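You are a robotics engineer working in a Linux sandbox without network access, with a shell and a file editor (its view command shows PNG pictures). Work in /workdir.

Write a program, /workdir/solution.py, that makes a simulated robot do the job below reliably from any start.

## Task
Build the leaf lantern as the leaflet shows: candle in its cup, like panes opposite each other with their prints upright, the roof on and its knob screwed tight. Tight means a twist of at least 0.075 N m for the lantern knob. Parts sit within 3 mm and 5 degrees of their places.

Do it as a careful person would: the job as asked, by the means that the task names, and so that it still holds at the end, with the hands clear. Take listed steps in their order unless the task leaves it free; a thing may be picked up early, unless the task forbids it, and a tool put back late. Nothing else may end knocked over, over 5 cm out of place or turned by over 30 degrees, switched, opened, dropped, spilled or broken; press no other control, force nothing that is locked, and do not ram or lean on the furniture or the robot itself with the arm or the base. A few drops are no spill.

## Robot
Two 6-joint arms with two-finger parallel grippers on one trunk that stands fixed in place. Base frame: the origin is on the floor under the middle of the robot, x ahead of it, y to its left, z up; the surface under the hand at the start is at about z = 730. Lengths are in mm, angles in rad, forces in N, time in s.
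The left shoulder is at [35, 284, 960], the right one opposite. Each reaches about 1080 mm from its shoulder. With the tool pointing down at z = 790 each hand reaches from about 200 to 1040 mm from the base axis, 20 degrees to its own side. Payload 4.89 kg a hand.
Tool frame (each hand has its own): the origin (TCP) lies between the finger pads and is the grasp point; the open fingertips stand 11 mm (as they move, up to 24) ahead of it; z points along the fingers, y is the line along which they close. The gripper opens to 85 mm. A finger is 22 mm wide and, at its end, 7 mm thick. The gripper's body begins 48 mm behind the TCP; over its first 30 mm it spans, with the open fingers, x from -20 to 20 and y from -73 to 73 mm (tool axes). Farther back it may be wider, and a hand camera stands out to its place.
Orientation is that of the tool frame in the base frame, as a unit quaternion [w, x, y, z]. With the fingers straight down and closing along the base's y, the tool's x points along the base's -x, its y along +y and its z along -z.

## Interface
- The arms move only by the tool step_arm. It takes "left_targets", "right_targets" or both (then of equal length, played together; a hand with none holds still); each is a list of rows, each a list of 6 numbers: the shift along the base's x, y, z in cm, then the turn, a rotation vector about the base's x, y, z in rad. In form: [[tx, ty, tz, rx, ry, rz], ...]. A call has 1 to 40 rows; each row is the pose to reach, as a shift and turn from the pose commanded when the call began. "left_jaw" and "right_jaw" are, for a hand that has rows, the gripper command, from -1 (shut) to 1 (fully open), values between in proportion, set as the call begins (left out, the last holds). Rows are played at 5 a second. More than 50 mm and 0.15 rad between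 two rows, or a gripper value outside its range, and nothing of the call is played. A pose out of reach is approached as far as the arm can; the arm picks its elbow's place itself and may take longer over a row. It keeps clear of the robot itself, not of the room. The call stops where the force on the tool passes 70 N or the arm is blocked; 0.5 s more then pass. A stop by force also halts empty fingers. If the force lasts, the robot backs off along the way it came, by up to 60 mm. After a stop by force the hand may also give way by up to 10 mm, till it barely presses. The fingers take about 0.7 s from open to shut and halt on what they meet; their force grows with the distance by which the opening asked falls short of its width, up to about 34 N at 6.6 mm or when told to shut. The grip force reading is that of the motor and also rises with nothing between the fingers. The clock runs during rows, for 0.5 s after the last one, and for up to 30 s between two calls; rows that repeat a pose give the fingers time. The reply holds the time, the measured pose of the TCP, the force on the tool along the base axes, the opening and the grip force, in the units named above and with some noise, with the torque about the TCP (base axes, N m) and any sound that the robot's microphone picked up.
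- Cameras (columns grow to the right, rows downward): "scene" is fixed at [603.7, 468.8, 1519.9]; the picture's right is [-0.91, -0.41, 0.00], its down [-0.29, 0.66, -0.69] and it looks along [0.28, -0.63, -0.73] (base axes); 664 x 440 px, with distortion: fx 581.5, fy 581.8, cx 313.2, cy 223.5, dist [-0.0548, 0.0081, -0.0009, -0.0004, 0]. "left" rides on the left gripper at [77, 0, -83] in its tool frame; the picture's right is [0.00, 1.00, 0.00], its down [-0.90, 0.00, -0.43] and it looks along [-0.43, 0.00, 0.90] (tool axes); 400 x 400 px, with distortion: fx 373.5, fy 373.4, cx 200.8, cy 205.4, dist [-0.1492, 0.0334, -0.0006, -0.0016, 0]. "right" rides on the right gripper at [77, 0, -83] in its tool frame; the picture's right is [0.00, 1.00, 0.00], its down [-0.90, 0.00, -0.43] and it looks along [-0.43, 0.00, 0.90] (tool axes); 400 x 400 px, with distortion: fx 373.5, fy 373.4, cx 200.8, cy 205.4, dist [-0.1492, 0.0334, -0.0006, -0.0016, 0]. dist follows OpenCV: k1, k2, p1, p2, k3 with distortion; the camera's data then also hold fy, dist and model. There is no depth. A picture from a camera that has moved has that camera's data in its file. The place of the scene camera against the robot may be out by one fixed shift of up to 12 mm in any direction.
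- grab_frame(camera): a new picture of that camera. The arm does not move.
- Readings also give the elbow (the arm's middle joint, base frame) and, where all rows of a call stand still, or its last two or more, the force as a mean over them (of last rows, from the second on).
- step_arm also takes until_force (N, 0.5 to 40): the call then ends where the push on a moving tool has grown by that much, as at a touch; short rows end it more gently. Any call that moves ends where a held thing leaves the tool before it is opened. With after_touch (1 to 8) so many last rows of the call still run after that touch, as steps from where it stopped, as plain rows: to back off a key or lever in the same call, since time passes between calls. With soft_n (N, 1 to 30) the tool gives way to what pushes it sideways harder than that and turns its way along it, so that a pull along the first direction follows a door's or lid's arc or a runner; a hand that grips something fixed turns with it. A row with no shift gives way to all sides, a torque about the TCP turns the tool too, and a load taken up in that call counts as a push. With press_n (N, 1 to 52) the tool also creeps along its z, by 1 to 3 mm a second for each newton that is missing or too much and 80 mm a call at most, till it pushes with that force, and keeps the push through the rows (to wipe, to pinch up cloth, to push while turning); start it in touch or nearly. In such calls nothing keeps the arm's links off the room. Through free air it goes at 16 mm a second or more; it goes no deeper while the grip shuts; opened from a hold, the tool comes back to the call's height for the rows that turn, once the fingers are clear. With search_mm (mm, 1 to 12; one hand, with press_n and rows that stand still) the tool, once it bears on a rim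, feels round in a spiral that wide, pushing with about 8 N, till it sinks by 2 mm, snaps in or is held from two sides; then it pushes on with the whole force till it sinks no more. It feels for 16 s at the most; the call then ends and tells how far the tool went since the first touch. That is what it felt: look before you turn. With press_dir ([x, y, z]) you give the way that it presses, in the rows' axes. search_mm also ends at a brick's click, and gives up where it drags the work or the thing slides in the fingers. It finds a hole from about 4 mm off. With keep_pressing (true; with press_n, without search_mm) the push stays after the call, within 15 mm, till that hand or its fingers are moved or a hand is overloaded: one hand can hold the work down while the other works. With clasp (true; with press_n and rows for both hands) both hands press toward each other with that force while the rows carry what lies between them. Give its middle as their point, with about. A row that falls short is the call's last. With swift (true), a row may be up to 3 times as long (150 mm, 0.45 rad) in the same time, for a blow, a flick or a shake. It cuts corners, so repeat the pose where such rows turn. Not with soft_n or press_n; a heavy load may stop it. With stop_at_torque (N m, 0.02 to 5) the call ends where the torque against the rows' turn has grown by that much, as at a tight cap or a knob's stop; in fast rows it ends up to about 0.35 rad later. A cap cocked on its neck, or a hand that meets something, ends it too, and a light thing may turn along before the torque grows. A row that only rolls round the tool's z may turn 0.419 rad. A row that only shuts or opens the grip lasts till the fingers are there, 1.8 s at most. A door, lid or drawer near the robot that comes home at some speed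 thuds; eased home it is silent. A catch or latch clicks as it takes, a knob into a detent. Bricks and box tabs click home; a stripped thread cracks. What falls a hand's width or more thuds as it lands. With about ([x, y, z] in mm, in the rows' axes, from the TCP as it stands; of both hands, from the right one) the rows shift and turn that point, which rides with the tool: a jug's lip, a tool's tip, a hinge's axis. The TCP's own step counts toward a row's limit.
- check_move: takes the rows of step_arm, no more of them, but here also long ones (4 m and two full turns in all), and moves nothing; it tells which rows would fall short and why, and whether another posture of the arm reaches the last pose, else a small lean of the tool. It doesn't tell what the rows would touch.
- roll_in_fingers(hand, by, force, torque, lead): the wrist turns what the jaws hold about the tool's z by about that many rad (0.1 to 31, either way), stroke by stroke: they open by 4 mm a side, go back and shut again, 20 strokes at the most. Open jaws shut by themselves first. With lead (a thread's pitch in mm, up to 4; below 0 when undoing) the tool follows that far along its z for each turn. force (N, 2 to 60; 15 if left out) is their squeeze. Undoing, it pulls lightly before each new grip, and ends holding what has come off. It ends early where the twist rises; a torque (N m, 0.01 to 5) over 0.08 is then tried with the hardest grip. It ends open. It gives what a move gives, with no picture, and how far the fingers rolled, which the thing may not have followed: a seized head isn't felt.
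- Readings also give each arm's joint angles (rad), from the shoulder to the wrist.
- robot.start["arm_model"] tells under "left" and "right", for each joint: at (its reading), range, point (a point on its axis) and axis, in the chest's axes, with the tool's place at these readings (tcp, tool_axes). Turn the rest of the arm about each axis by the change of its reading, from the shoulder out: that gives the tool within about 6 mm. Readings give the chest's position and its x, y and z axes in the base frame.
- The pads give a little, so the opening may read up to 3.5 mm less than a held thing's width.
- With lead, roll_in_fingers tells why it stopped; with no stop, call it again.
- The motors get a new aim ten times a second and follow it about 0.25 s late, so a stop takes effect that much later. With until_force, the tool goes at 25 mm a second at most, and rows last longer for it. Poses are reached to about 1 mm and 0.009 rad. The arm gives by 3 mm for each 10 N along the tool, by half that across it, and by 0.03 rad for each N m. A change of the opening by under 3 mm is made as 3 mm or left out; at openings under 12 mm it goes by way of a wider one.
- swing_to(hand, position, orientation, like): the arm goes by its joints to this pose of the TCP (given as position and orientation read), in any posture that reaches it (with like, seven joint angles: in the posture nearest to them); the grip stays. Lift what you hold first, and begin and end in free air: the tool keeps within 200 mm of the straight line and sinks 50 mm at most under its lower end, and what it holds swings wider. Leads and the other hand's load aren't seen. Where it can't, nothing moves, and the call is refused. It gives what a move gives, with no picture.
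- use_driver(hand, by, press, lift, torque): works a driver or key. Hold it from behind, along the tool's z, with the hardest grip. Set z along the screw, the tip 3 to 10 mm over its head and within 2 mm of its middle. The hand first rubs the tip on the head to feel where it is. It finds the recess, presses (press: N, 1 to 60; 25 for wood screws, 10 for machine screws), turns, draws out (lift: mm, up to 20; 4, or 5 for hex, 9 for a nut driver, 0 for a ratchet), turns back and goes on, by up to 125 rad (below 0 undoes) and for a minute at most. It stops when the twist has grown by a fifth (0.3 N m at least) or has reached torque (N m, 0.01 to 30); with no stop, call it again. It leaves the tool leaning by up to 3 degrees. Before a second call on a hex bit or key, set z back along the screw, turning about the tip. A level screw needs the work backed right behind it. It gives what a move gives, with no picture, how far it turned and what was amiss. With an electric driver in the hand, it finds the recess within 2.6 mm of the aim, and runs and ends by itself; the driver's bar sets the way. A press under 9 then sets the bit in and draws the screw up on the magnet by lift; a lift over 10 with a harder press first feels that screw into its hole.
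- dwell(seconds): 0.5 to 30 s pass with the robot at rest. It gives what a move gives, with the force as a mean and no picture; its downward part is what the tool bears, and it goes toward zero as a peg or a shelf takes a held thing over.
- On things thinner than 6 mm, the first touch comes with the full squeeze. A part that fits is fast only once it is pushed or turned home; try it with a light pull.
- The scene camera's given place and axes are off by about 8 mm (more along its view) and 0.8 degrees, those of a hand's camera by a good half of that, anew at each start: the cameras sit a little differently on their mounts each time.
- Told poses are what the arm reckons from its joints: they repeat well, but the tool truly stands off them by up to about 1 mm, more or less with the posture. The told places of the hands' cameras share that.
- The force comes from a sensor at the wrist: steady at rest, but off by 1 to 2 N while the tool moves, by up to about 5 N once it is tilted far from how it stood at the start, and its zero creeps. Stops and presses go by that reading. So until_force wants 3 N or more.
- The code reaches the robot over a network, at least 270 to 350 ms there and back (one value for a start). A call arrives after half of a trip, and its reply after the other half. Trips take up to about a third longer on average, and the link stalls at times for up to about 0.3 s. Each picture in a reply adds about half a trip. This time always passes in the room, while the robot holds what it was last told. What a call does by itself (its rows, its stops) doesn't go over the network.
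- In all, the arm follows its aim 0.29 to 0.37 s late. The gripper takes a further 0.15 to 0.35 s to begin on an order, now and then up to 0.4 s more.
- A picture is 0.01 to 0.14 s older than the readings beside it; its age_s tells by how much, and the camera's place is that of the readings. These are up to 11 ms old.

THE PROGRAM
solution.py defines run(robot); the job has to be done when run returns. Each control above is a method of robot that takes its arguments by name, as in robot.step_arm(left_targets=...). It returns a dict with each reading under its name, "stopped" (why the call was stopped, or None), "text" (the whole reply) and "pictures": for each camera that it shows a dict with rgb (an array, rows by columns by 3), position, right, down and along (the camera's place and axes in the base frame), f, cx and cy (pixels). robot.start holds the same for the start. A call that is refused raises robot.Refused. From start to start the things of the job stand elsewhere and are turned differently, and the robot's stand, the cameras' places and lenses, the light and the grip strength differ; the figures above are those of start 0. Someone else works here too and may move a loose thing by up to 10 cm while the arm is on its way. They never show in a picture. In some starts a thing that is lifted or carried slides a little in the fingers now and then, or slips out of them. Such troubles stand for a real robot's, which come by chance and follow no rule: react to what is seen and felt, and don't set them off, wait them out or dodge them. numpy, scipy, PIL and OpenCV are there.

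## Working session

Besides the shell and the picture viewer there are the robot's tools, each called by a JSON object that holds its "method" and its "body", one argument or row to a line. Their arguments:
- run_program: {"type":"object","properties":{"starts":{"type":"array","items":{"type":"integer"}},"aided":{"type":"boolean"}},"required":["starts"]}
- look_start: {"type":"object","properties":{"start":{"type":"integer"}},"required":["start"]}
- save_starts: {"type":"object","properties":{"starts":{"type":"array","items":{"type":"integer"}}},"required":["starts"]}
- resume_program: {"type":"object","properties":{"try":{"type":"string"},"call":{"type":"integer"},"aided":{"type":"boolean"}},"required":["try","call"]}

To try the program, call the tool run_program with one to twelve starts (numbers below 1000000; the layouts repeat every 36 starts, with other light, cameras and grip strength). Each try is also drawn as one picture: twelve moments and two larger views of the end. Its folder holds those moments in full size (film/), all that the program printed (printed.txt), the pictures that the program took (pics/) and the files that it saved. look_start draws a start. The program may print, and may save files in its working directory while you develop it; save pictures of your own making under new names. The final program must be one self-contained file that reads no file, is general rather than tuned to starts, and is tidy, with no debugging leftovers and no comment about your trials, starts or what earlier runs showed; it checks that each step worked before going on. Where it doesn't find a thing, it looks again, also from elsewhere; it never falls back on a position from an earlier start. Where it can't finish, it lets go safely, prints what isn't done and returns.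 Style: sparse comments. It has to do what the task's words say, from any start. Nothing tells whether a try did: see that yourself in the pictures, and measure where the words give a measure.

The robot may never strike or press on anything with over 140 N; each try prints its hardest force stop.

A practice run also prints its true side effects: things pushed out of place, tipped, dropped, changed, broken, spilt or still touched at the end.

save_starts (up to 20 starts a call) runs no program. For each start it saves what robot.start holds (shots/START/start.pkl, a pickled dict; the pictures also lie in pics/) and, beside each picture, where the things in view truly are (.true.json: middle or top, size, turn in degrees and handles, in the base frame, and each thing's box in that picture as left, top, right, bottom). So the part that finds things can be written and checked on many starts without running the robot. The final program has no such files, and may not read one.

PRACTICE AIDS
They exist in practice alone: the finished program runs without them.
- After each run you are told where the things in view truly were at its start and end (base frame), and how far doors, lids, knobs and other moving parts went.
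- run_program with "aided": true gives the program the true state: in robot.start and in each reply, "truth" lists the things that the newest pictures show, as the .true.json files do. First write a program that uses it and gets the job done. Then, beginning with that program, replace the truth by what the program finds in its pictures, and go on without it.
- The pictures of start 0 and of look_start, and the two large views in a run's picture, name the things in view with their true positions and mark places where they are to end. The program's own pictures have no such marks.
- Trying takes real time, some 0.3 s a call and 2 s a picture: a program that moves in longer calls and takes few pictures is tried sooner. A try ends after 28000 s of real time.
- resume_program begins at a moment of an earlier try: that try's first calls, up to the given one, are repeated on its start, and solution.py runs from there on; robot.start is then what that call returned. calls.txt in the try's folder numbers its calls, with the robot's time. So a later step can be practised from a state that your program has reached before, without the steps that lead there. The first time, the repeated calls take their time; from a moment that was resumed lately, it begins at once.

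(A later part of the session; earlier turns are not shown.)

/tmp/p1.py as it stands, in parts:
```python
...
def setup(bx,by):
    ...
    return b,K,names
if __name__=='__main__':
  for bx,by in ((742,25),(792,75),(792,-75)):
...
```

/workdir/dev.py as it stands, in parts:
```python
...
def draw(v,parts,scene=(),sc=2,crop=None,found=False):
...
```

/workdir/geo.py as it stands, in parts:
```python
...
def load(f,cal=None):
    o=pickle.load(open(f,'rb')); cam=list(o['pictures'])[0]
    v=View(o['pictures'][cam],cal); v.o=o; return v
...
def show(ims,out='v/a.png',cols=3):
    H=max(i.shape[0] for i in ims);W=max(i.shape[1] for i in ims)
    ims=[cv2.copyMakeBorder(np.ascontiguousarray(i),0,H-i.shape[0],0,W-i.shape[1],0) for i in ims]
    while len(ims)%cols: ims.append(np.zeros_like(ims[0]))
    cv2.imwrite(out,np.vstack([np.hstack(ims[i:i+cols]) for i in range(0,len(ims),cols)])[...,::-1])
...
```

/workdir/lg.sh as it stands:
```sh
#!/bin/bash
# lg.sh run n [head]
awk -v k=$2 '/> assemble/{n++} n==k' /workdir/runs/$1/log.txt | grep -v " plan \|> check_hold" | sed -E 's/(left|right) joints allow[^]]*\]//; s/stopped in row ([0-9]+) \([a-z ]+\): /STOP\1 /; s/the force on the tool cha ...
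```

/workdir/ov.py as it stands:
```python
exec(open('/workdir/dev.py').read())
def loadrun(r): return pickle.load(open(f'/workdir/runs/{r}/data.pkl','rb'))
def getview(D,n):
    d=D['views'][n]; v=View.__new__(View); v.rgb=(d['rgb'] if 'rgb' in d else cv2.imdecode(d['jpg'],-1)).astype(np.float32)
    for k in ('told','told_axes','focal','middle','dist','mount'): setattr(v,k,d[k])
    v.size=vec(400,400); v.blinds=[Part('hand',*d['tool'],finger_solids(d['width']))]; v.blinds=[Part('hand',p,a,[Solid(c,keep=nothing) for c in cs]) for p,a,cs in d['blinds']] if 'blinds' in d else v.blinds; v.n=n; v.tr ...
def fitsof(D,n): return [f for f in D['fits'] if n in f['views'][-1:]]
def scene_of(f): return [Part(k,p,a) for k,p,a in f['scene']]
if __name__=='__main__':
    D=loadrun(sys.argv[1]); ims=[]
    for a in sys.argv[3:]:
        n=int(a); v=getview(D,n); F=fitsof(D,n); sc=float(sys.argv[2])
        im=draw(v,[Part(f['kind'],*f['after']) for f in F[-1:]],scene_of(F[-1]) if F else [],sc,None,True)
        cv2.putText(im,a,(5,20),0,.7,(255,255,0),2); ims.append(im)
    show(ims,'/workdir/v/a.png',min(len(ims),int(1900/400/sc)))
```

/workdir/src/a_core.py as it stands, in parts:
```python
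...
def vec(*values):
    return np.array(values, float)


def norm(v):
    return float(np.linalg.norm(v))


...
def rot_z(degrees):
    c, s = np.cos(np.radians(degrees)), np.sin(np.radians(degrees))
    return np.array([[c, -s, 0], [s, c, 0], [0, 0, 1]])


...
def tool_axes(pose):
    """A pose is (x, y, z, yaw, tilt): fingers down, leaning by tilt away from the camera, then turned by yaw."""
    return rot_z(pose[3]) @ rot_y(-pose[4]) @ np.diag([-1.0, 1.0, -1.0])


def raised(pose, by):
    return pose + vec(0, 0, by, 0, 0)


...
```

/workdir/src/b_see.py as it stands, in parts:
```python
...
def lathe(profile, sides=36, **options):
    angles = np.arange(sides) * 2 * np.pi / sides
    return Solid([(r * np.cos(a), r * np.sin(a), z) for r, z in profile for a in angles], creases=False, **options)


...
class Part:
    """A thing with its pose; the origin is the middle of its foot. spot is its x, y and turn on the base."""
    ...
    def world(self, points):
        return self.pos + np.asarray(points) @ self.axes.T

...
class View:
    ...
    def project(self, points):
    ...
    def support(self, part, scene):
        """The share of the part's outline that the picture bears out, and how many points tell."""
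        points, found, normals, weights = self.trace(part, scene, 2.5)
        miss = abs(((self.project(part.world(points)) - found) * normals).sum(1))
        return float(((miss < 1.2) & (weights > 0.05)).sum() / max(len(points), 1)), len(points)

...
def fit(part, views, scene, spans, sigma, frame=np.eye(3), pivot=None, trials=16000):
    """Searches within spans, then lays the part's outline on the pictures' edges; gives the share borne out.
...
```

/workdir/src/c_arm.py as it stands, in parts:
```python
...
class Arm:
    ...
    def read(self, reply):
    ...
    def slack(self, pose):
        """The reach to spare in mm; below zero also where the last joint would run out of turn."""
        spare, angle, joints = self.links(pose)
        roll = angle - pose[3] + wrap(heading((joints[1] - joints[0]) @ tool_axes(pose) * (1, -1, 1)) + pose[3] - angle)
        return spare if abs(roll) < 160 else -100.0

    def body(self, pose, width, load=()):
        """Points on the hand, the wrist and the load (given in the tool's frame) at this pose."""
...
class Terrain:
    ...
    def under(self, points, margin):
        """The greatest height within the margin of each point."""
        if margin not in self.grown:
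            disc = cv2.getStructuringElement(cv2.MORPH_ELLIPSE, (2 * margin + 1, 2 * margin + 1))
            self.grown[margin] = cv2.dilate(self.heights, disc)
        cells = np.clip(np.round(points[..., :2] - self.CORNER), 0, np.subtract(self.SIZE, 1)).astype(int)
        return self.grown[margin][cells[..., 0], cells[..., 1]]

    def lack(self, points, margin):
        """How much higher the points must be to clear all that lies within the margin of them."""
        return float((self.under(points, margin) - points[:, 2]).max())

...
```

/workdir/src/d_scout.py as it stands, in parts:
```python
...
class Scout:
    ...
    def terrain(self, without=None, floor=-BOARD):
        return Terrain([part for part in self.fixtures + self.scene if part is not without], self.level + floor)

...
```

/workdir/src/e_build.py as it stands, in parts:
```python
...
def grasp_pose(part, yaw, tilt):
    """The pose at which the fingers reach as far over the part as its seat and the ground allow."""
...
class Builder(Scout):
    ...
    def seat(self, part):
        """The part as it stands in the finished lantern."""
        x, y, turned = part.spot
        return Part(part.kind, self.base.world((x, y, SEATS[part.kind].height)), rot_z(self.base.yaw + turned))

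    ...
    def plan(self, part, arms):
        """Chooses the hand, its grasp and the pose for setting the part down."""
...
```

```bash
cd /workdir && sed -n 1,22p /tmp/p1.py; cat > /tmp/p4.py <<'E'
exec(open('/tmp/p1.py').read().split("if __name__")[0])
from multiprocessing import Pool
name=sys.argv[1]; TAKE=float(sys.argv[2])
def cell(b,p,T):
    best=None
    for arm in b.arms:
        for yaw in range(-210,211,10):
            for tilt in range(-40,71,5):
                pose=grasp_pose(p,yaw,tilt)
                if arm.slack(pose)<8 or arm.slack(raised(pose,120))<6: continue
                if T.lack(arm.body(pose,TAKE),3)<-1.5:
                    c=abs(tilt)
                    if best is None or c<best[0]: best=(c,arm.name[0],yaw,tilt)
    return '%s%4d/%-3d'%best[1:] if best else '    -    '
def job(a):
    bx,by=a; b,K,names=setup(bx,by)
    for n in names[:names.index(name)]: s=b.seat(K[n]); K[n].pos,K[n].axes=s.pos,s.axes
    p=K[name]; T=b.terrain(p); out=f'{bx} {by}\n'
    for dx in (88,96,104,112,120,130,145):
        out+=f'{dx:4d} '
        for dy in (-85,-65,-45,-25,-5,15,30):
            p.pos=vec(bx+dx,by+dy,741); out+=cell(b,p,T)+'|'
        out+='\n'
    print(out,flush=True)
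with Pool(2) as P: P.map(job,[(742,25),(792,-25),(792,25),(792,75)],1)
E
time python3 /tmp/p4.py knob 34
```

```text
exec(open('/workdir/dev.py').read())
class Rb: start=pickle.load(open('/workdir/shots/3/start.pkl','rb'))
def setup(bx,by):
    b=Builder(Rb); K=kit(vec(bx,by,741)); b.scene=list(K.values()); b.base=K['base']; b.watching=True
    slab=Solid(lattice((bx-90,bx+230),(by-410,by+410),(-11,0)),keep=nothing)
    b.fixtures=[Part('board',741*UP,solids=[slab])]+[Part("leaflet", (bx+230 + 20 * step + 100, 0, TABLE),solids=[box(100, 800, 0, 43 * step, keep=nothing)]) for step in range(1, 8)]
    names=['cup','candle']+[f'post{i}' for i in range(4)]+[f'pane{i}' for i in (0,3,1,2)]+['roof','knob']
    corners = [(x * (SOCKET + 0.2), y * (SOCKET + 0.2), 0) for x in (1, -1) for y in (1, -1)]
    sides = [(SOCKET, 0, 90), (-SOCKET, 0, 90), (0, -SOCKET, 0), (0, SOCKET, 0)]
    for n,sp in zip(names,[(0,0,0)]*2+corners+sides+[(0,0,0)]*2): K[n].spot=sp
    return b,K,names
if __name__=='__main__':
  for bx,by in ((742,25),(792,75),(792,-75)):
    b,K,names=setup(bx,by); print(bx,by)
    for n in names:
        t=time.time(); p=K[n]
        try:
            a,g,_,_,pl,fin=b.plan(p,b.arms); pl=pl[3]; T=b.terrain(p)
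            print(' ',n,a.name,g.round(),round(pl),'slack',round(a.slack(g)),'room',T.room(a.body(g,GRIPS[p.kind].take)),round(time.time()-t,2))
        except Trouble as e: print(n,e)
        s=b.seat(p); p.pos,p.axes=s.pos,s.axes
792 -25
  88 r -90/-10|    -    |    -    |    -    |    -    |    -    |    -    |
  96 r -90/-5 |    -    |    -    |    -    |    -    |    -    |    -    |
 104 r -80/0  |r 110/10 |r 100/45 |    -    |    -    |    -    |    -    |
 112 r -80/0  |r -80/-15|r -80/-40|    -    |    -    |    -    |    -    |
 120 r -90/-5 |r  20/5  |r -80/-25|r -80/-40|    -    |    -    |    -    |
 130 r   0/5  |r  20/5  |r -90/-35|r  90/50 |    -    |    -    |    -    |
 145 r-140/-10|r-140/-10|r-140/-10|r-100/-25|r-100/-25|l -80/30 |l -80/30 |

742 25
  88 r -90/-10|    -    |    -    |    -    |    -    |    -    |    -    |
  96 r -90/-5 |r 130/20 |    -    |    -    |    -    |    -    |    -    |
 104 r -80/0  |r 110/10 |r 130/15 |    -    |    -    |l-120/35 |l-140/15 |
 112 r -80/0  |r  20/0  |r 130/10 |r -70/-35|r 110/50 |l-110/40 |l-140/10 |
 120 r -80/0  |r  20/0  |r 130/5  |r -70/-35|r -70/-40|l-150/5  |l-170/5  |
 130 r-140/0  |r-140/0  |r 140/-5 |r -80/-35|l-110/20 |l-170/0  |l-170/0  |
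 145 r-140/0  |r-140/-5 |r-140/-5 |r-140/-10|l-170/-5 |l-170/-5 |l-170/-5 |

792 25
  88 r -90/-10|    -    |    -    |    -    |    -    |    -    |    -    |
  96 r -90/-5 |    -    |    -    |    -    |    -    |    -    |    -    |
 104 r -90/-5 |r -80/-20|r 100/45 |    -    |    -    |    -    |    -    |
 112 r -90/-10|r -90/-25|r -80/-40|    -    |    -    |    -    |    -    |
 120 r  10/5  |r -90/-20|r -90/-35|r  90/50 |    -    |    -    |l-100/35 |
 130 r   0/10 |r  20/10 |r -90/-35|r  90/50 |    -    |    -    |    -    |
 145 r  10/10 |r  20/15 |r  30/15 |r-100/-30|l -80/25 |l -80/25 |l -80/20 |

792 75
  88 r -90/-10|    -    |    -    |    -    |    -    |    -    |    -    |
  96 r-100/-15|    -    |    -    |    -    |    -    |    -    |    -    |
 104 r-100/-15|r -90/-30|r 100/45 |    -    |    -    |    -    |    -    |
 112 r-100/-15|r -90/-25|r 100/50 |    -    |    -    |    -    |    -    |
 120 r-100/-20|r-100/-30|r -90/-35|r  90/50 |    -    |    -    |l-100/35 |
 130 r-100/-20|r-100/-30|r -90/-40|r  90/50 |l-100/40 |l-100/35 |l-100/35 |
 145 r  10/15 |r-120/-20|l -80/25 |l -80/25 |l 140/-10|l -60/10 |l-150/-10|

real	0m37.959s
user	1m11.099s
sys	0m0.144s
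```

```bash
cd /workdir && cat > /tmp/p4.py <<'E'
exec(open('/tmp/p1.py').read().split("if __name__")[0])
from multiprocessing import Pool
name=sys.argv[1]; M=int(sys.argv[2]); H=float(sys.argv[3])
def cell(b,p,T):
    best=None
    for arm in b.arms:
        for yaw in range(-210,211,5):
            for tilt in range(-45,66,5):
              g=grasp_pose(p,yaw,tilt)
              if arm.slack(g)<-20: continue
              for op,sh in ((32,0),(58,13),(58,-13),(85,27),(85,-27)):
                pose=g.copy(); pose[:3]+=sh*tool_axes(g)[:,1]
                c=abs(tilt)+abs(sh)
                if best and c>=best[0]: continue
                if arm.slack(pose)<8 or arm.slack(raised(pose,H))<6: continue
                if T.lack(arm.body(pose,op),M)<-1.5:
                    best=(c,arm.name[0],yaw,tilt,abs(sh))
    return '%s%4d/%-3d %2d'%best[1:] if best else '    -       '
def job(a):
    bx,by=a; b,K,names=setup(bx,by)
    for n in names[:names.index(name)]: s=b.seat(K[n]); K[n].pos,K[n].axes=s.pos,s.axes
    p=K[name]; T=b.terrain(p); out=f'{bx} {by}\n'
    for dx in (90,98,106,114,122,130):
        out+=f'{dx:4d} '
        for dy in (-65,-45,-25,-5,15,30):
            p.pos=vec(bx+dx,by+dy,741); out+=cell(b,p,T)+'|'
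        out+='\n'
    print(out,flush=True)
with Pool(2) as P: P.map(job,[(742,25),(792,25)],1)
E
time python3 /tmp/p4.py knob 3 120;  python3 /tmp/p4.py knob 2 30
```

```text
792 25
  90 r 115/25  13|r 115/40  27|    -       |    -       |    -       |    -       |
  98 r 110/35  13|r  95/50  27|    -       |    -       |    -       |    -       |
 106 r -85/-20  0|r -80/-40  0|    -       |    -       |    -       |    -       |
 114 r  10/5   13|r -80/-35  0|r -80/-45  0|    -       |l  85/-45 27|l -30/5   27|
 122 r -90/-20  0|r -85/-30  0|r -85/-45  0|l -95/40  13|l -75/20  27|l-100/35   0|
 130 r  20/10   0|r -90/-35  0|r-140/-15 27|l -50/15  27|l -35/10  27|l -35/10  13|

742 25
  90 r 130/15  13|r 120/35  27|    -       |    -       |    -       |l-135/35  27|
  98 r 120/15   0|r  20/-5  27|r -70/-45 27|    -       |    -       |l  65/-45 13|
 106 r 115/5    0|r 130/10   0|r -65/-35  0|l-115/35  13|l-120/35   0|l-140/15   0|
 114 r  20/0    0|r 135/5    0|r  30/0   27|l -50/0   27|l -55/0   27|l-145/10   0|
 122 r  20/0    0|r 135/0    0|r -80/-15 13|l 135/0   13|l-145/5    0|l-165/5    0|
 130 r-140/0    0|r 135/-5   0|r 140/0   13|l-175/0   13|l-175/0    0|l-175/0    0|

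742 25
  90 r 145/20   0|r  20/-10 27|    -       |    -       |    -       |l-140/35  27|
  98 r 120/15   0|r 130/20   0|r -60/-45  0|l-120/50   0|l-140/20   0|l-145/20   0|
 106 r 115/5    0|r 130/10   0|r 125/25   0|l 140/5   27|l-175/10   0|l-155/15   0|
 114 r  20/0    0|r 130/5    0|r 125/20   0|l-145/10   0|l-160/10   0|l-140/5    0|
 122 r  20/0    0|r 135/0    0|r 145/0    0|r 180/0    0|l-175/5    0|l-145/0    0|
 130 r-140/0    0|r-140/0    0|r-140/0    0|l-175/0    0|l-175/0    0|l-175/0    0|

792 25
  90 r 115/25  13|r 115/35  27|    -       |    -       |    -       |    -       |
  98 r  15/0   27|r 120/30  27|    -       |    -       |    -       |    -       |
 106 r -75/-10  0|r -75/-35  0|    -       |    -       |    -       |l  80/-45 27|
 114 r -85/-15  0|r -80/-25  0|r -80/-40  0|l-100/45  13|l  75/-45  0|l -35/5   27|
 122 r  20/5    0|r -85/-30  0|r-140/-10 27|l -50/10  27|l -90/20  13|l -90/15  13|
 130 r  15/10   0|r  25/10  13|r-100/-25 13|l -80/20  13|l -85/20  13|l -35/10  13|

real	1m4.468s
user	2m5.432s
sys	0m0.146s
```

```bash
cd /workdir && cat > /tmp/p5.py <<'E'
exec(open('/tmp/p1.py').read().split("if __name__")[0])
from multiprocessing import Pool
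def sample(name,seed):
    rng=np.random.default_rng(seed)
    bx,by=rng.choice([742,792]),rng.choice([-75,-25,25,75]); b,K,names=setup(bx,by)
    for n in names[:names.index(name)]: s=b.seat(K[n]); K[n].pos,K[n].axes=s.pos,s.axes
    p=K[name]; home=p.pos.copy(); T=b.terrain(p)
    while 1:
        p.pos=home+rng.uniform(45,100)*rot_z(rng.uniform(0,360))[:,0]; p.axes=rot_z(rng.uniform(-30,30))
        c=p.world(p.corners)
        if T.under(c,9).max()<742 and T.under(c,0).min()>740: return b,p
def job(a):
    b,p=sample(*a); t=time.time(); m=(p.pos-b.base.pos).round()[:2]
    try: pl=b.plan(p,b.arms); r='D' if pl.final else 'R'
    except Trouble: r='NONE'
    return a[0],r,b.base.pos[:2],m,time.time()-t
if __name__=='__main__':
  with Pool(2) as P:
    for name,N in eval(sys.argv[1]):
        R=P.map(job,[(name,s) for s in range(N)],1)
        print(name,collections.Counter(r[1] for r in R),'max t %.1f'%max(r[4] for r in R),' '.join(f'{r[1][0]}{r[2]}{r[3]}'.replace('.','') for r in R if r[1]!='D'),flush=True)
E
time python3 /tmp/p5.py "(('knob',100),('cup',100),('candle',100),('roof',30))"
```

```text
knob Counter({'D': 82, 'NONE': 17, 'R': 1}) max t 0.3 N[792  75][ 99 -36] N[742  25][ 92 -21] N[792 -25][93 22] N[792  75][ 92 -31] N[792 -25][119  15] N[792 -25][121  27] N[792  75][128 -19] N[742  25][93 21] N[792 -75][94  6] N[792  75][210 -31] N[792 -25][98  8] N[792  75][140 -23] N[792 -25][128  -7] N[792  75][117 -22] R[792 -25][136  24] N[792 -25][136  -4] N[742  25][106 -28] N[792  75][211 -40]
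cup Counter({'D': 94, 'NONE': 6}) max t 0.3 N[792 -25][175 109] N[792 -25][196 107] N[792 -25][183 108] N[792  25][175 110] N[792  75][190 109] N[792  75][203 108]
candle Counter({'D': 100}) max t 0.4 
roof Counter({'D': 30}) max t 0.1 
real	0m51.366s
user	1m37.869s
sys	0m3.083s
```

```bash
cd /workdir && for s in 54 52; do ./lg.sh 028_start$s 12 70 230 | grep -v "    err\|watch\|fit base\|follow\| pic " | sed -n 4,34p; done
```

```text
    fit knob v [221] share 0.92 pos [928.11, 8.85, 741.97] moved [-0.5, 0.05, -0.0] rot [-0.0, 0.0, 0.21] yaw 0.2 lean [0.0, 0.0]
  #222 t507 r n17 {'until_force': 8} [925.7, -1.3, 772.7] F [1.6, -1.1, -1.3] T [0.17, 0.14, 0.12] w 41.2 
    fit knob v [223] share 0.72 pos [927.91, 9.47, 741.97] moved [-0.2, 0.62, 0.0] rot [-0.0, 0.0, 0.97] yaw 1.2 lean [0.0, 0.0]
  #224 t510 r n4 {'right_jaw': -1.0} [925.7, -1.3, 772.7] F [1.2, -1.1, -1.4] T [0.2, 0.1, 0.1] w 24.8 
    fit knob v [225] share 0.81 pos [928.16, 9.93, 742.01] moved [0.01, 0.55, 0.0] rot [-0.01, 0.0, 0.0] yaw 0.0 lean [0.2, -0.1]
< pick ['right', [925.59, -0.69, 772.56, 75.21, 36.0], [[9.99, 0.0, 30.55], [[-0.21, -0.78, -0.59], [-0.97, 0.26, 0.0], [0.15, 0.57, -0.81]]], 36.0, [790.76, 66.62, 940.56, 75.11, 36.0], True]
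> insert ['right', 75.11]
> carry ['right', [790.65, 65.72, 974.6, 75.11, 35.77]]
  #226 t516 r n24  [791.0, 64.8, 974.6] F [1.3, -1.0, -1.8] T [0.15, 0.14, 0.09] w 24.8 
< carry True
    fit knob v [227, 228] share 0.61 pos [793.42, 75.98, 943.89] moved [-0.06, -0.21, 12.1] rot [-0.06, 0.02, 0.0] yaw 0.0 lean [0.3, -0.0]
    fit knob v [227, 228] share 0.75 pos [792.82, 73.81, 944.57] moved [-0.59, -2.17, 0.68] rot [-2.33, 0.62, 0.0] yaw 0.0 lean [0.9, 2.3]
< check_hold [0.61, 2.58, 0.75]
  #229 t522 r n21 {'until_force': 3.5} [791.3, 66.1, 940.6] F [1.7, -1.0, -0.4] T [0.15, 0.12, 0.16] w 24.8 STOP16 force by as much as was asked; the commanded pose now lies on the row's line, as far along as the tool got
< insert True
  #230 t523 r n4 {'right_jaw': -0.11} [791.4, 66.1, 940.6] F [1.7, -1.2, -1.1] T [0.19, 0.14, 0.13] w 38.5 
  #232 t526 r n8  [790.9, 65.9, 995.6] F [1.7, -1.1, -1.7] T [0.25, 0.17, 0.14] w 38.5 
> verify ['right', 'knob@[793.5, 76.3, 911.0]', ['.', '.']]
    fit knob v [231, 233, 234] share 0.83 pos [793.54, 76.56, 910.84] moved [0.25, 0.41, 0.87] rot [-1.21, 0.18, 0.6] yaw 0.7 lean [0.2, 1.2]
< verify True
< assemble None
> tighten ['knob@[793.3, 76.2, 910.0]']
  #235 t532 r n16 {'right_jaw': -0.01} [778.7, 64.9, 993.9] F [-0.4, -0.5, -0.2] T [0.06, -0.02, 0.01] w 42.5 
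  #236 t534 r n16 {'until_force': 8, 'right_jaw': -0.01} [789.7, 72.7, 993.3] F [-0.3, -0.3, -0.3] T [0.05, -0.05, 0.01] w 42.5 right hand out of reach, approached as far as the arm can: row 2 (row 2: joint 3 at its end (1 is at t
  #237 t535 r n8  [788.0, 71.5, 1000.7] F [-0.4, 0.0, -0.7] T [0.03, -0.07, -0.01] w 42.5 right hand out of reach, approached as far as the arm can: row 2 (row 2: joint 3 at its end (1 is at the shoulder); short by 9.0 mm and 0.0 
< tighten False
> find_again ['knob@[793.3, 76.2, 910.0]', ['knob@[793.3, 76.2, 910.0]']]
  #238 t538 l n12 {'left_jaw': 1.0} [519.7, 428.7, 1049.9] F [0.2, -0.2, -0.8] T [0.04, 0.07, -0.01] w 85.2 
  #239 t541 r n9 {'right_jaw': 1.0} [723.3, -54.7, 1142.3] F [-0.3, -0.4, -0.2] T [0.0, -0.02, 0.0] w 84.8 
  #241 t544 r n7 {'right_jaw': 1.0} [803.5, -154.7, 1142.0] F [0.4, -0.5, -0.4] T [0.02, 0.05, 0.01] w 84.8 
  #243 t548 r n15 {'right_jaw': 1.0} [519.8, -430.5, 1050.1] F [-0.3, -0.7, -0.6] T [0.06, -0.02, 0.02] w 84.8 
    fit knob v [245] share 0.93 pos [927.0, 7.49, 740.68] moved [-0.24, -0.1, -0.0] rot [-0.0, -0.0, 0.21] yaw 0.2 lean [-0.0, 0.0]
  #246 t535 r n17 {'until_force': 8} [925.2, -1.8, 771.6] F [1.1, -0.1, 1.3] T [-0.01, 0.19, 0.09] w 41.3 
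    fit knob v [247] share 0.73 pos [926.94, 7.89, 740.68] moved [-0.06, 0.4, 0.0] rot [-0.0, 0.0, 0.05] yaw 0.3 lean [0.0, 0.0]
  #248 t537 r n4 {'right_jaw': -1.0} [925.2, -1.8, 771.8] F [1.3, -0.1, 1.6] T [-0.04, 0.18, 0.09] w 24.7 
    fit knob v [249] share 0.79 pos [927.43, 8.06, 740.59] moved [0.11, 0.37, 0.0] rot [-0.01, 0.0, 0.0] yaw 0.0 lean [0.0, 0.0]
< pick ['right', [924.48, -2.05, 771.27, 75.21, 36.0], [[9.99, -0.0, 30.55], [[-0.21, -0.78, -0.59], [-0.97, 0.26, 0.0], [0.15, 0.57, -0.81]]], 36.0, [789.39, 65.06, 939.27, 75.11, 36.0], True]
> insert ['right', 75.11]
> carry ['right', [789.11, 64.05, 973.63, 75.11, 35.96]]
  #250 t544 r n24  [789.6, 64.4, 973.8] F [0.7, 0.2, 0.8] T [-0.07, 0.19, 0.06] w 24.7 
< carry True
    fit knob v [251, 252] share 0.57 pos [791.78, 74.38, 943.02] moved [-0.05, -0.1, 12.29] rot [-0.03, 0.01, 0.0] yaw 0.0 lean [0.1, 0.1]
    fit knob v [251, 252] share 0.65 pos [791.25, 72.4, 943.41] moved [-0.52, -1.98, 0.39] rot [-4.63, 1.24, 0.0] yaw -0.1 lean [1.3, 4.7]
< check_hold [0.57, 2.26, 0.65]
  #253 t549 r n21 {'until_force': 3.5} [789.9, 64.3, 938.9] F [1.0, 0.9, 1.7] T [-0.14, 0.14, 0.06] w 24.7 STOP16 force by as much as was asked; the commanded pose now lies on the row's line, as far along as the tool got
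< insert True
  #254 t551 r n4 {'right_jaw': -0.11} [789.9, 64.2, 938.8] F [0.8, 0.1, 1.3] T [-0.05, 0.17, 0.08] w 38.4 
  #256 t554 r n8  [789.6, 64.4, 994.2] F [0.7, -0.1, 1.1] T [-0.01, 0.14, 0.05] w 38.4 
> verify ['right', 'knob@[792.2, 74.5, 909.3]', ['.', '.']]
    fit knob v [255, 257, 258] share 0.82 pos [792.22, 74.7, 909.23] moved [0.3, 0.1, 0.55] rot [-1.61, 0.16, 0.99] yaw 0.9 lean [0.1, 1.6]
< verify True
< assemble None
> tighten ['knob@[791.9, 74.6, 908.7]']
  #259 t559 r n16 {'right_jaw': -0.01} [782.0, 68.7, 992.4] F [0.2, -0.3, 1.0] T [0.05, 0.07, -0.01] w 42.5 
  #260 t560 r n15 {'until_force': 8, 'right_jaw': -0.01} [789.5, 72.6, 992.5] F [0.6, 0.0, 0.7] T [0.01, 0.09, -0.02] w 42.5 right hand out of reach, approached as far as the arm can: row 1 (row 1: joint 3 at its end (1 is at the 
  #261 t562 r n8  [787.8, 71.6, 999.5] F [0.5, 0.3, 0.4] T [-0.04, 0.09, 0.0] w 42.5 right hand out of reach, approached as far as the arm can: row 2 (row 2: joint 3 at its end (1 is at the shoulder); short by 9.0 mm and 0.0 rad)
< tighten False
> find_again ['knob@[791.9, 74.6, 908.7]', ['knob@[791.9, 74.6, 908.7]']]
  #262 t565 l n12 {'left_jaw': 1.0} [520.6, 430.2, 1050.8] F [-0.2, 0.3, -0.5] T [-0.01, -0.01, -0.02] w 85.2 
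  #263 t568 r n9 {'right_jaw': 1.0} [722.4, -55.0, 1140.9] F [0.0, -0.3, 0.9] T [-0.04, 0.04, -0.02] w 84.7 
  #265 t571 r n7 {'right_jaw': 1.0} [802.8, -154.9, 1140.9] F [1.0, 0.3, 1.2] T [-0.05, 0.11, -0.02] w 84.7 
  #267 t575 r n15 {'right_jaw': 1.0} [520.4, -429.4, 1049.2] F [0.3, -0.2, 0.6] T [0.01, 0.13, -0.02] w 84.7 
```

```bash
cd /workdir && cat > /tmp/o1.py <<'E'
exec(open('/workdir/ov.py').read().split("if __name__")[0])
ims=[]
for r,ns in (('028_start54',(225,227,228)),('028_start52',(249,251,252))):
    D=loadrun(r)
    for n in ns:
        v=getview(D,n); F=[f for f in D['fits'] if n in f['views'] and f['kind']=='knob']; f=F[0]
        p=Part('knob',*f['after']); c=v.project(p.middle); sc=3 if n!=ns[2] else 9; h=int(200/sc)
        im=draw(v,[p],scene_of(f),sc,None,True); x,y=int(c[0]*sc),int(c[1]*sc)
        im=cv2.copyMakeBorder(im,200,200,200,200,0)[y:y+400,x:x+400]; ims.append(im.copy())
show(ims,'/workdir/v/a.png',3)
E
python3 /tmp/o1.py
```

```text
(no output)
```

View /workdir/v/a.png

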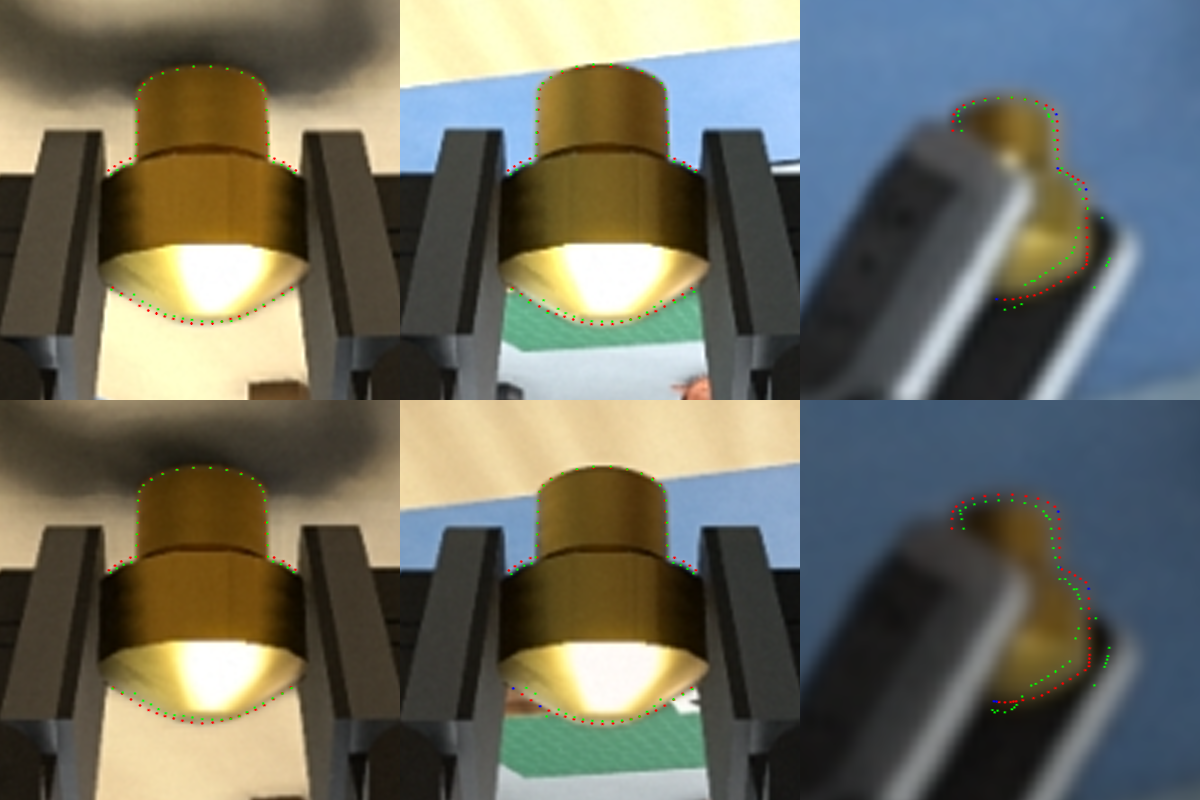

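```bash
cd /workdir && cat > /tmp/s1.py <<'E'
exec(open('/workdir/ov.py').read().split("if __name__")[0])
K=[]
for r in sorted(glob.glob('/workdir/runs/02[3578]_*')):
    D=loadrun(r.split('/')[-1]); F=D['fits']
    for a,b in zip(F,F[1:]):
        if len(a['views'])==2 and a['spans'][2]==20:
            V=[getview(D,n) for n in a['views']]; sc=scene_of(a)
            A,B=Part(a['kind'],*a['after']),Part(b['kind'],*b['after'])
            if b['share']>=max(a['share']+0.08,0.6):
                T=[t for t in (V[0].truth or []) if a['kind'] in t['name']]; T=sorted(T,key=lambda t:norm(t['centre']-A.middle))[:1]
                print(r[-11:],a['kind'],'%.2f %.2f'%(a['share'],b['share']),'own %.2f %.2f'%(V[0].support(A,sc)[0],V[0].support(B,sc)[0]),'d',(B.pos-A.pos).round(1),'lean %.1f %.1f'%(A.lean,B.lean),[(t['tilt'],(t['centre']-A.middle).round(1),(t['centre']-B.middle).round(1)) for t in T])
    for f in F:
        if f['kind']=='knob' and len(f['views'])==1 and f['share']>.55: K.append((getview(D,f['views'][0]),f))
pickle.dump(K,open('/tmp/K.pkl','wb')); print(len(K))
E
python3 /tmp/s1.py
```

```text
023_start12 knob 0.77 0.87 own 1.00 0.95 d [ 0.4 -0.3  0.9] lean 0.4 1.5 [(0, array([ 0.6, -1.7,  0.1]), array([-0.1, -1.2, -0.8]))]
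023_start19 post 0.72 0.85 own 0.61 0.92 d [ 0.6  0.  -1.8] lean 0.2 0.4 [(0, array([-1.3,  1.2, -2. ]), array([-1.6,  1.2, -0.2]))]
023_start19 post 0.78 0.91 own 0.68 0.93 d [ 0.3  0.  -0.6] lean 0.2 0.8 [(0, array([-1.3,  0.6, -2.1]), array([-0.9,  0.6, -1.4]))]
023_start19 post 0.77 0.92 own 0.66 0.93 d [ 0.3 -0.1 -0.6] lean 0.2 1.0 [(0, array([-1.4,  0. , -1.8]), array([-0.9,  0.1, -1.3]))]
/023_start2 post 0.79 0.88 own 0.80 0.95 d [ 0.6 -0.1 -1.9] lean 0.2 0.4 [(0, array([ 0.2, -0.8, -1.7]), array([-0.1, -0.8,  0.2]))]
/023_start2 post 0.82 0.93 own 0.78 0.96 d [ 0.6 -0.  -1.3] lean 0.3 0.6 [(0, array([ 1.1, -0.8, -1.9]), array([ 1.3, -0.8, -0.6]))]
023_start25 post 0.81 0.90 own 0.77 0.92 d [ 0.5 -0.2 -1.3] lean 0.5 0.3 [(1, array([-0.8,  0.6, -1.3]), array([-0.9,  0.6, -0. ]))]
023_start25 post 0.84 0.96 own 0.78 0.95 d [ 0.5 -0.2 -1.2] lean 0.3 0.9 [(0, array([-0.7,  0.1, -1.7]), array([-0.7,  0.2, -0.5]))]
023_start26 post 0.84 0.93 own 0.84 0.96 d [ 0.6 -0.  -1.5] lean 0.1 0.5 [(0, array([-0.1,  0.4, -1.5]), array([-0.2,  0.4, -0. ]))]
023_start26 post 0.82 0.93 own 0.79 0.97 d [ 0.4  0.  -1.1] lean 0.4 0.6 [(0, array([-0.5,  1. , -1.6]), array([-0.3,  1. , -0.5]))]
023_start26 post 0.84 0.94 own 0.79 0.95 d [ 0.5 -0.1 -1.2] lean 0.2 0.4 [(0, array([ 0. ,  1.3, -1.8]), array([ 0.1,  1.3, -0.6]))]
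025_start13 post 0.82 0.93 own 0.77 0.93 d [ 0.4 -0.1 -1.1] lean 0.1 0.3 [(1, array([ 0. , -0.4, -0.9]), array([-0.2, -0.4,  0.2]))]
025_start26 post 0.76 0.87 own 0.85 0.92 d [-0.7 -0.   2. ] lean 0.3 0.8 [(1, array([-0.4,  0.9,  1. ]), array([ 0.9,  0.9, -1. ]))]
/025_start4 post 0.64 0.85 own 0.60 0.81 d [0.  4.2 2. ] lean 0.7 2.4 [(2, array([ 1.2,  2. , -0.2]), array([ 1.2,  0.3, -2.1]))]
/025_start4 post 0.72 0.88 own 0.63 0.87 d [ 0.2 -0.1 -0.2] lean 0.3 0.4 [(0, array([ 0.9,  0.4, -2.3]), array([ 0.8,  0.6, -2.1]))]
/025_start4 post 0.80 0.94 own 0.73 0.97 d [ 0.6 -0.  -1.5] lean 0.3 0.2 [(0, array([ 0.4, -0.5, -2.7]), array([ 0.3, -0.4, -1.2]))]
/025_start4 post 0.82 0.94 own 0.75 0.93 d [ 1.7 -0.1 -0.4] lean 0.3 1.5 [(1, array([ 0.3,  0.4, -1.7]), array([ 0.2,  0.5, -1.3]))]
/025_start8 pane 0.82 0.92 own 0.89 0.86 d [-2.8 -0.   0.3] lean 0.1 1.5 [(0, array([ 0.3,  0.4, -0.5]), array([ 2. ,  0.4, -0.8]))]
027_start44 post 0.82 0.91 own 0.74 0.92 d [ 0.3  0.  -0.6] lean 0.1 0.5 []
027_start44 post 0.85 0.95 own 0.79 0.93 d [ 0.3 -0.1 -0.7] lean 0.1 0.6 []
028_start46 post 0.82 0.91 own 0.78 0.94 d [ 0.5  0.1 -1.3] lean 0.2 0.5 []
028_start47 post 0.81 0.95 own 0.77 0.97 d [ 0.4  0.2 -0.9] lean 0.1 0.7 []
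028_start47 knob 0.57 0.80 own 0.81 0.81 d [-0.5 -2.4  0.8] lean 0.3 1.4 []
028_start48 post 0.79 0.93 own 0.70 0.92 d [ 0.6 -0.1 -1.4] lean 0.3 0.5 []
028_start49 post 0.83 0.93 own 0.80 0.93 d [ 0.4 -0.1 -0.8] lean 0.3 0.6 []
028_start49 post 0.82 0.94 own 0.80 0.94 d [ 0.4 -0.  -1.5] lean 0.1 0.5 []
028_start50 post 0.77 0.92 own 0.71 0.95 d [ 0.6 -0.  -1.4] lean 0.1 0.3 []
028_start50 post 0.79 0.93 own 0.72 0.95 d [ 0.5 -0.1 -1.3] lean 0.1 0.4 []
028_start50 post 0.78 0.92 own 0.71 0.93 d [ 0.5 -0.  -1.2] lean 0.1 0.6 []
028_start51 post 0.86 0.95 own 0.83 0.97 d [ 0.4  0.  -0.9] lean 0.3 0.8 []
028_start52 knob 0.57 0.65 own 0.70 0.76 d [-0.5 -2.   0.4] lean 0.1 4.9 []
028_start53 post 0.80 0.89 own 0.78 0.92 d [ 0.1  0.1 -0.5] lean 0.4 0.9 []
028_start54 knob 0.61 0.75 own 0.79 0.82 d [-0.6 -2.2  0.7] lean 0.3 2.5 []
028_start56 post 0.83 0.96 own 0.81 0.97 d [-0.1 -0.3 -0.9] lean 0.2 0.3 []
028_start56 post 0.84 0.93 own 0.78 0.94 d [ 0.3 -0.  -0.7] lean 0.1 0.5 []
028_start56 knob 0.57 0.72 own 0.85 0.77 d [-0.8 -2.8  0.7] lean 0.3 3.7 []
028_start57 post 0.73 0.87 own 0.65 0.89 d [ 0.5 -0.1 -1. ] lean 0.2 0.8 []
88
```

```bash
cd /workdir && cat > /tmp/s2.py <<'E'
exec(open('/workdir/ov.py').read().split("if __name__")[0])
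K=pickle.load(open('/tmp/K.pkl','rb'))
def ev(head,stem):
    S=[lathe(head,12,spacing=1.5),lathe(stem,24,spacing=1.5)]; out=[]; sh=[]
    for v,f in K:
        p=Part('knob',*f['after'],solids=S)
        s=fit(p,[v],[],vec(1,1,0,0,0,0),vec(2,2,0,0,0,5),pivot=p.middle); out.append(s); sh.append(norm(p.pos-f['after'][0]))
    print(head,stem,'%.3f min %.2f shift %.2f'%(np.mean(out),min(out),np.mean(sh)),flush=True)
st=[(7.8,0),(7.9,12)]
ev([(12.4, 12), (12.5, 22.5), (6.9, 26.4), (2.5, 28)],st)
st=[(7.8,0),(7.9,13)]
for lo in (12.5,13,13.5):
  for top in ([(12.5, 22.5), (6.9, 26.4), (2.5, 28)],[(12.5, 22.2), (6.9, 26), (2.5, 27.6)],[(12.5, 22), (6.5, 26), (2, 27.5)]):
    ev([(12.4,lo)]+top,st)
ev([(11,12),(12.5,13.5),(12.5, 22.2), (6.9, 26), (2.5, 27.6)],st)
ev([(9,12),(12.5,13.3),(12.5, 22.2), (6.9, 26), (2.5, 27.6)],st)
E
python3 /tmp/s2.py
```

```text
[(12.4, 12), (12.5, 22.5), (6.9, 26.4), (2.5, 28)] [(7.8, 0), (7.9, 12)] 0.910 min 0.57 shift 0.03
[(12.4, 12.5), (12.5, 22.5), (6.9, 26.4), (2.5, 28)] [(7.8, 0), (7.9, 13)] 0.925 min 0.68 shift 0.09
[(12.4, 12.5), (12.5, 22.2), (6.9, 26), (2.5, 27.6)] [(7.8, 0), (7.9, 13)] 0.930 min 0.66 shift 0.15
[(12.4, 12.5), (12.5, 22), (6.5, 26), (2, 27.5)] [(7.8, 0), (7.9, 13)] 0.891 min 0.65 shift 0.26
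[(12.4, 13), (12.5, 22.5), (6.9, 26.4), (2.5, 28)] [(7.8, 0), (7.9, 13)] 0.908 min 0.66 shift 0.25
[(12.4, 13), (12.5, 22.2), (6.9, 26), (2.5, 27.6)] [(7.8, 0), (7.9, 13)] 0.889 min 0.67 shift 0.23
[(12.4, 13), (12.5, 22), (6.5, 26), (2, 27.5)] [(7.8, 0), (7.9, 13)] 0.842 min 0.59 shift 0.32
[(12.4, 13.5), (12.5, 22.5), (6.9, 26.4), (2.5, 28)] [(7.8, 0), (7.9, 13)] 0.860 min 0.50 shift 0.35
[(12.4, 13.5), (12.5, 22.2), (6.9, 26), (2.5, 27.6)] [(7.8, 0), (7.9, 13)] 0.829 min 0.68 shift 0.21
[(12.4, 13.5), (12.5, 22), (6.5, 26), (2, 27.5)] [(7.8, 0), (7.9, 13)] 0.790 min 0.59 shift 0.32
[(11, 12), (12.5, 13.5), (12.5, 22.2), (6.9, 26), (2.5, 27.6)] [(7.8, 0), (7.9, 13)] 0.863 min 0.67 shift 0.23
[(9, 12), (12.5, 13.3), (12.5, 22.2), (6.9, 26), (2.5, 27.6)] [(7.8, 0), (7.9, 13)] 0.870 min 0.67 shift 0.23
```

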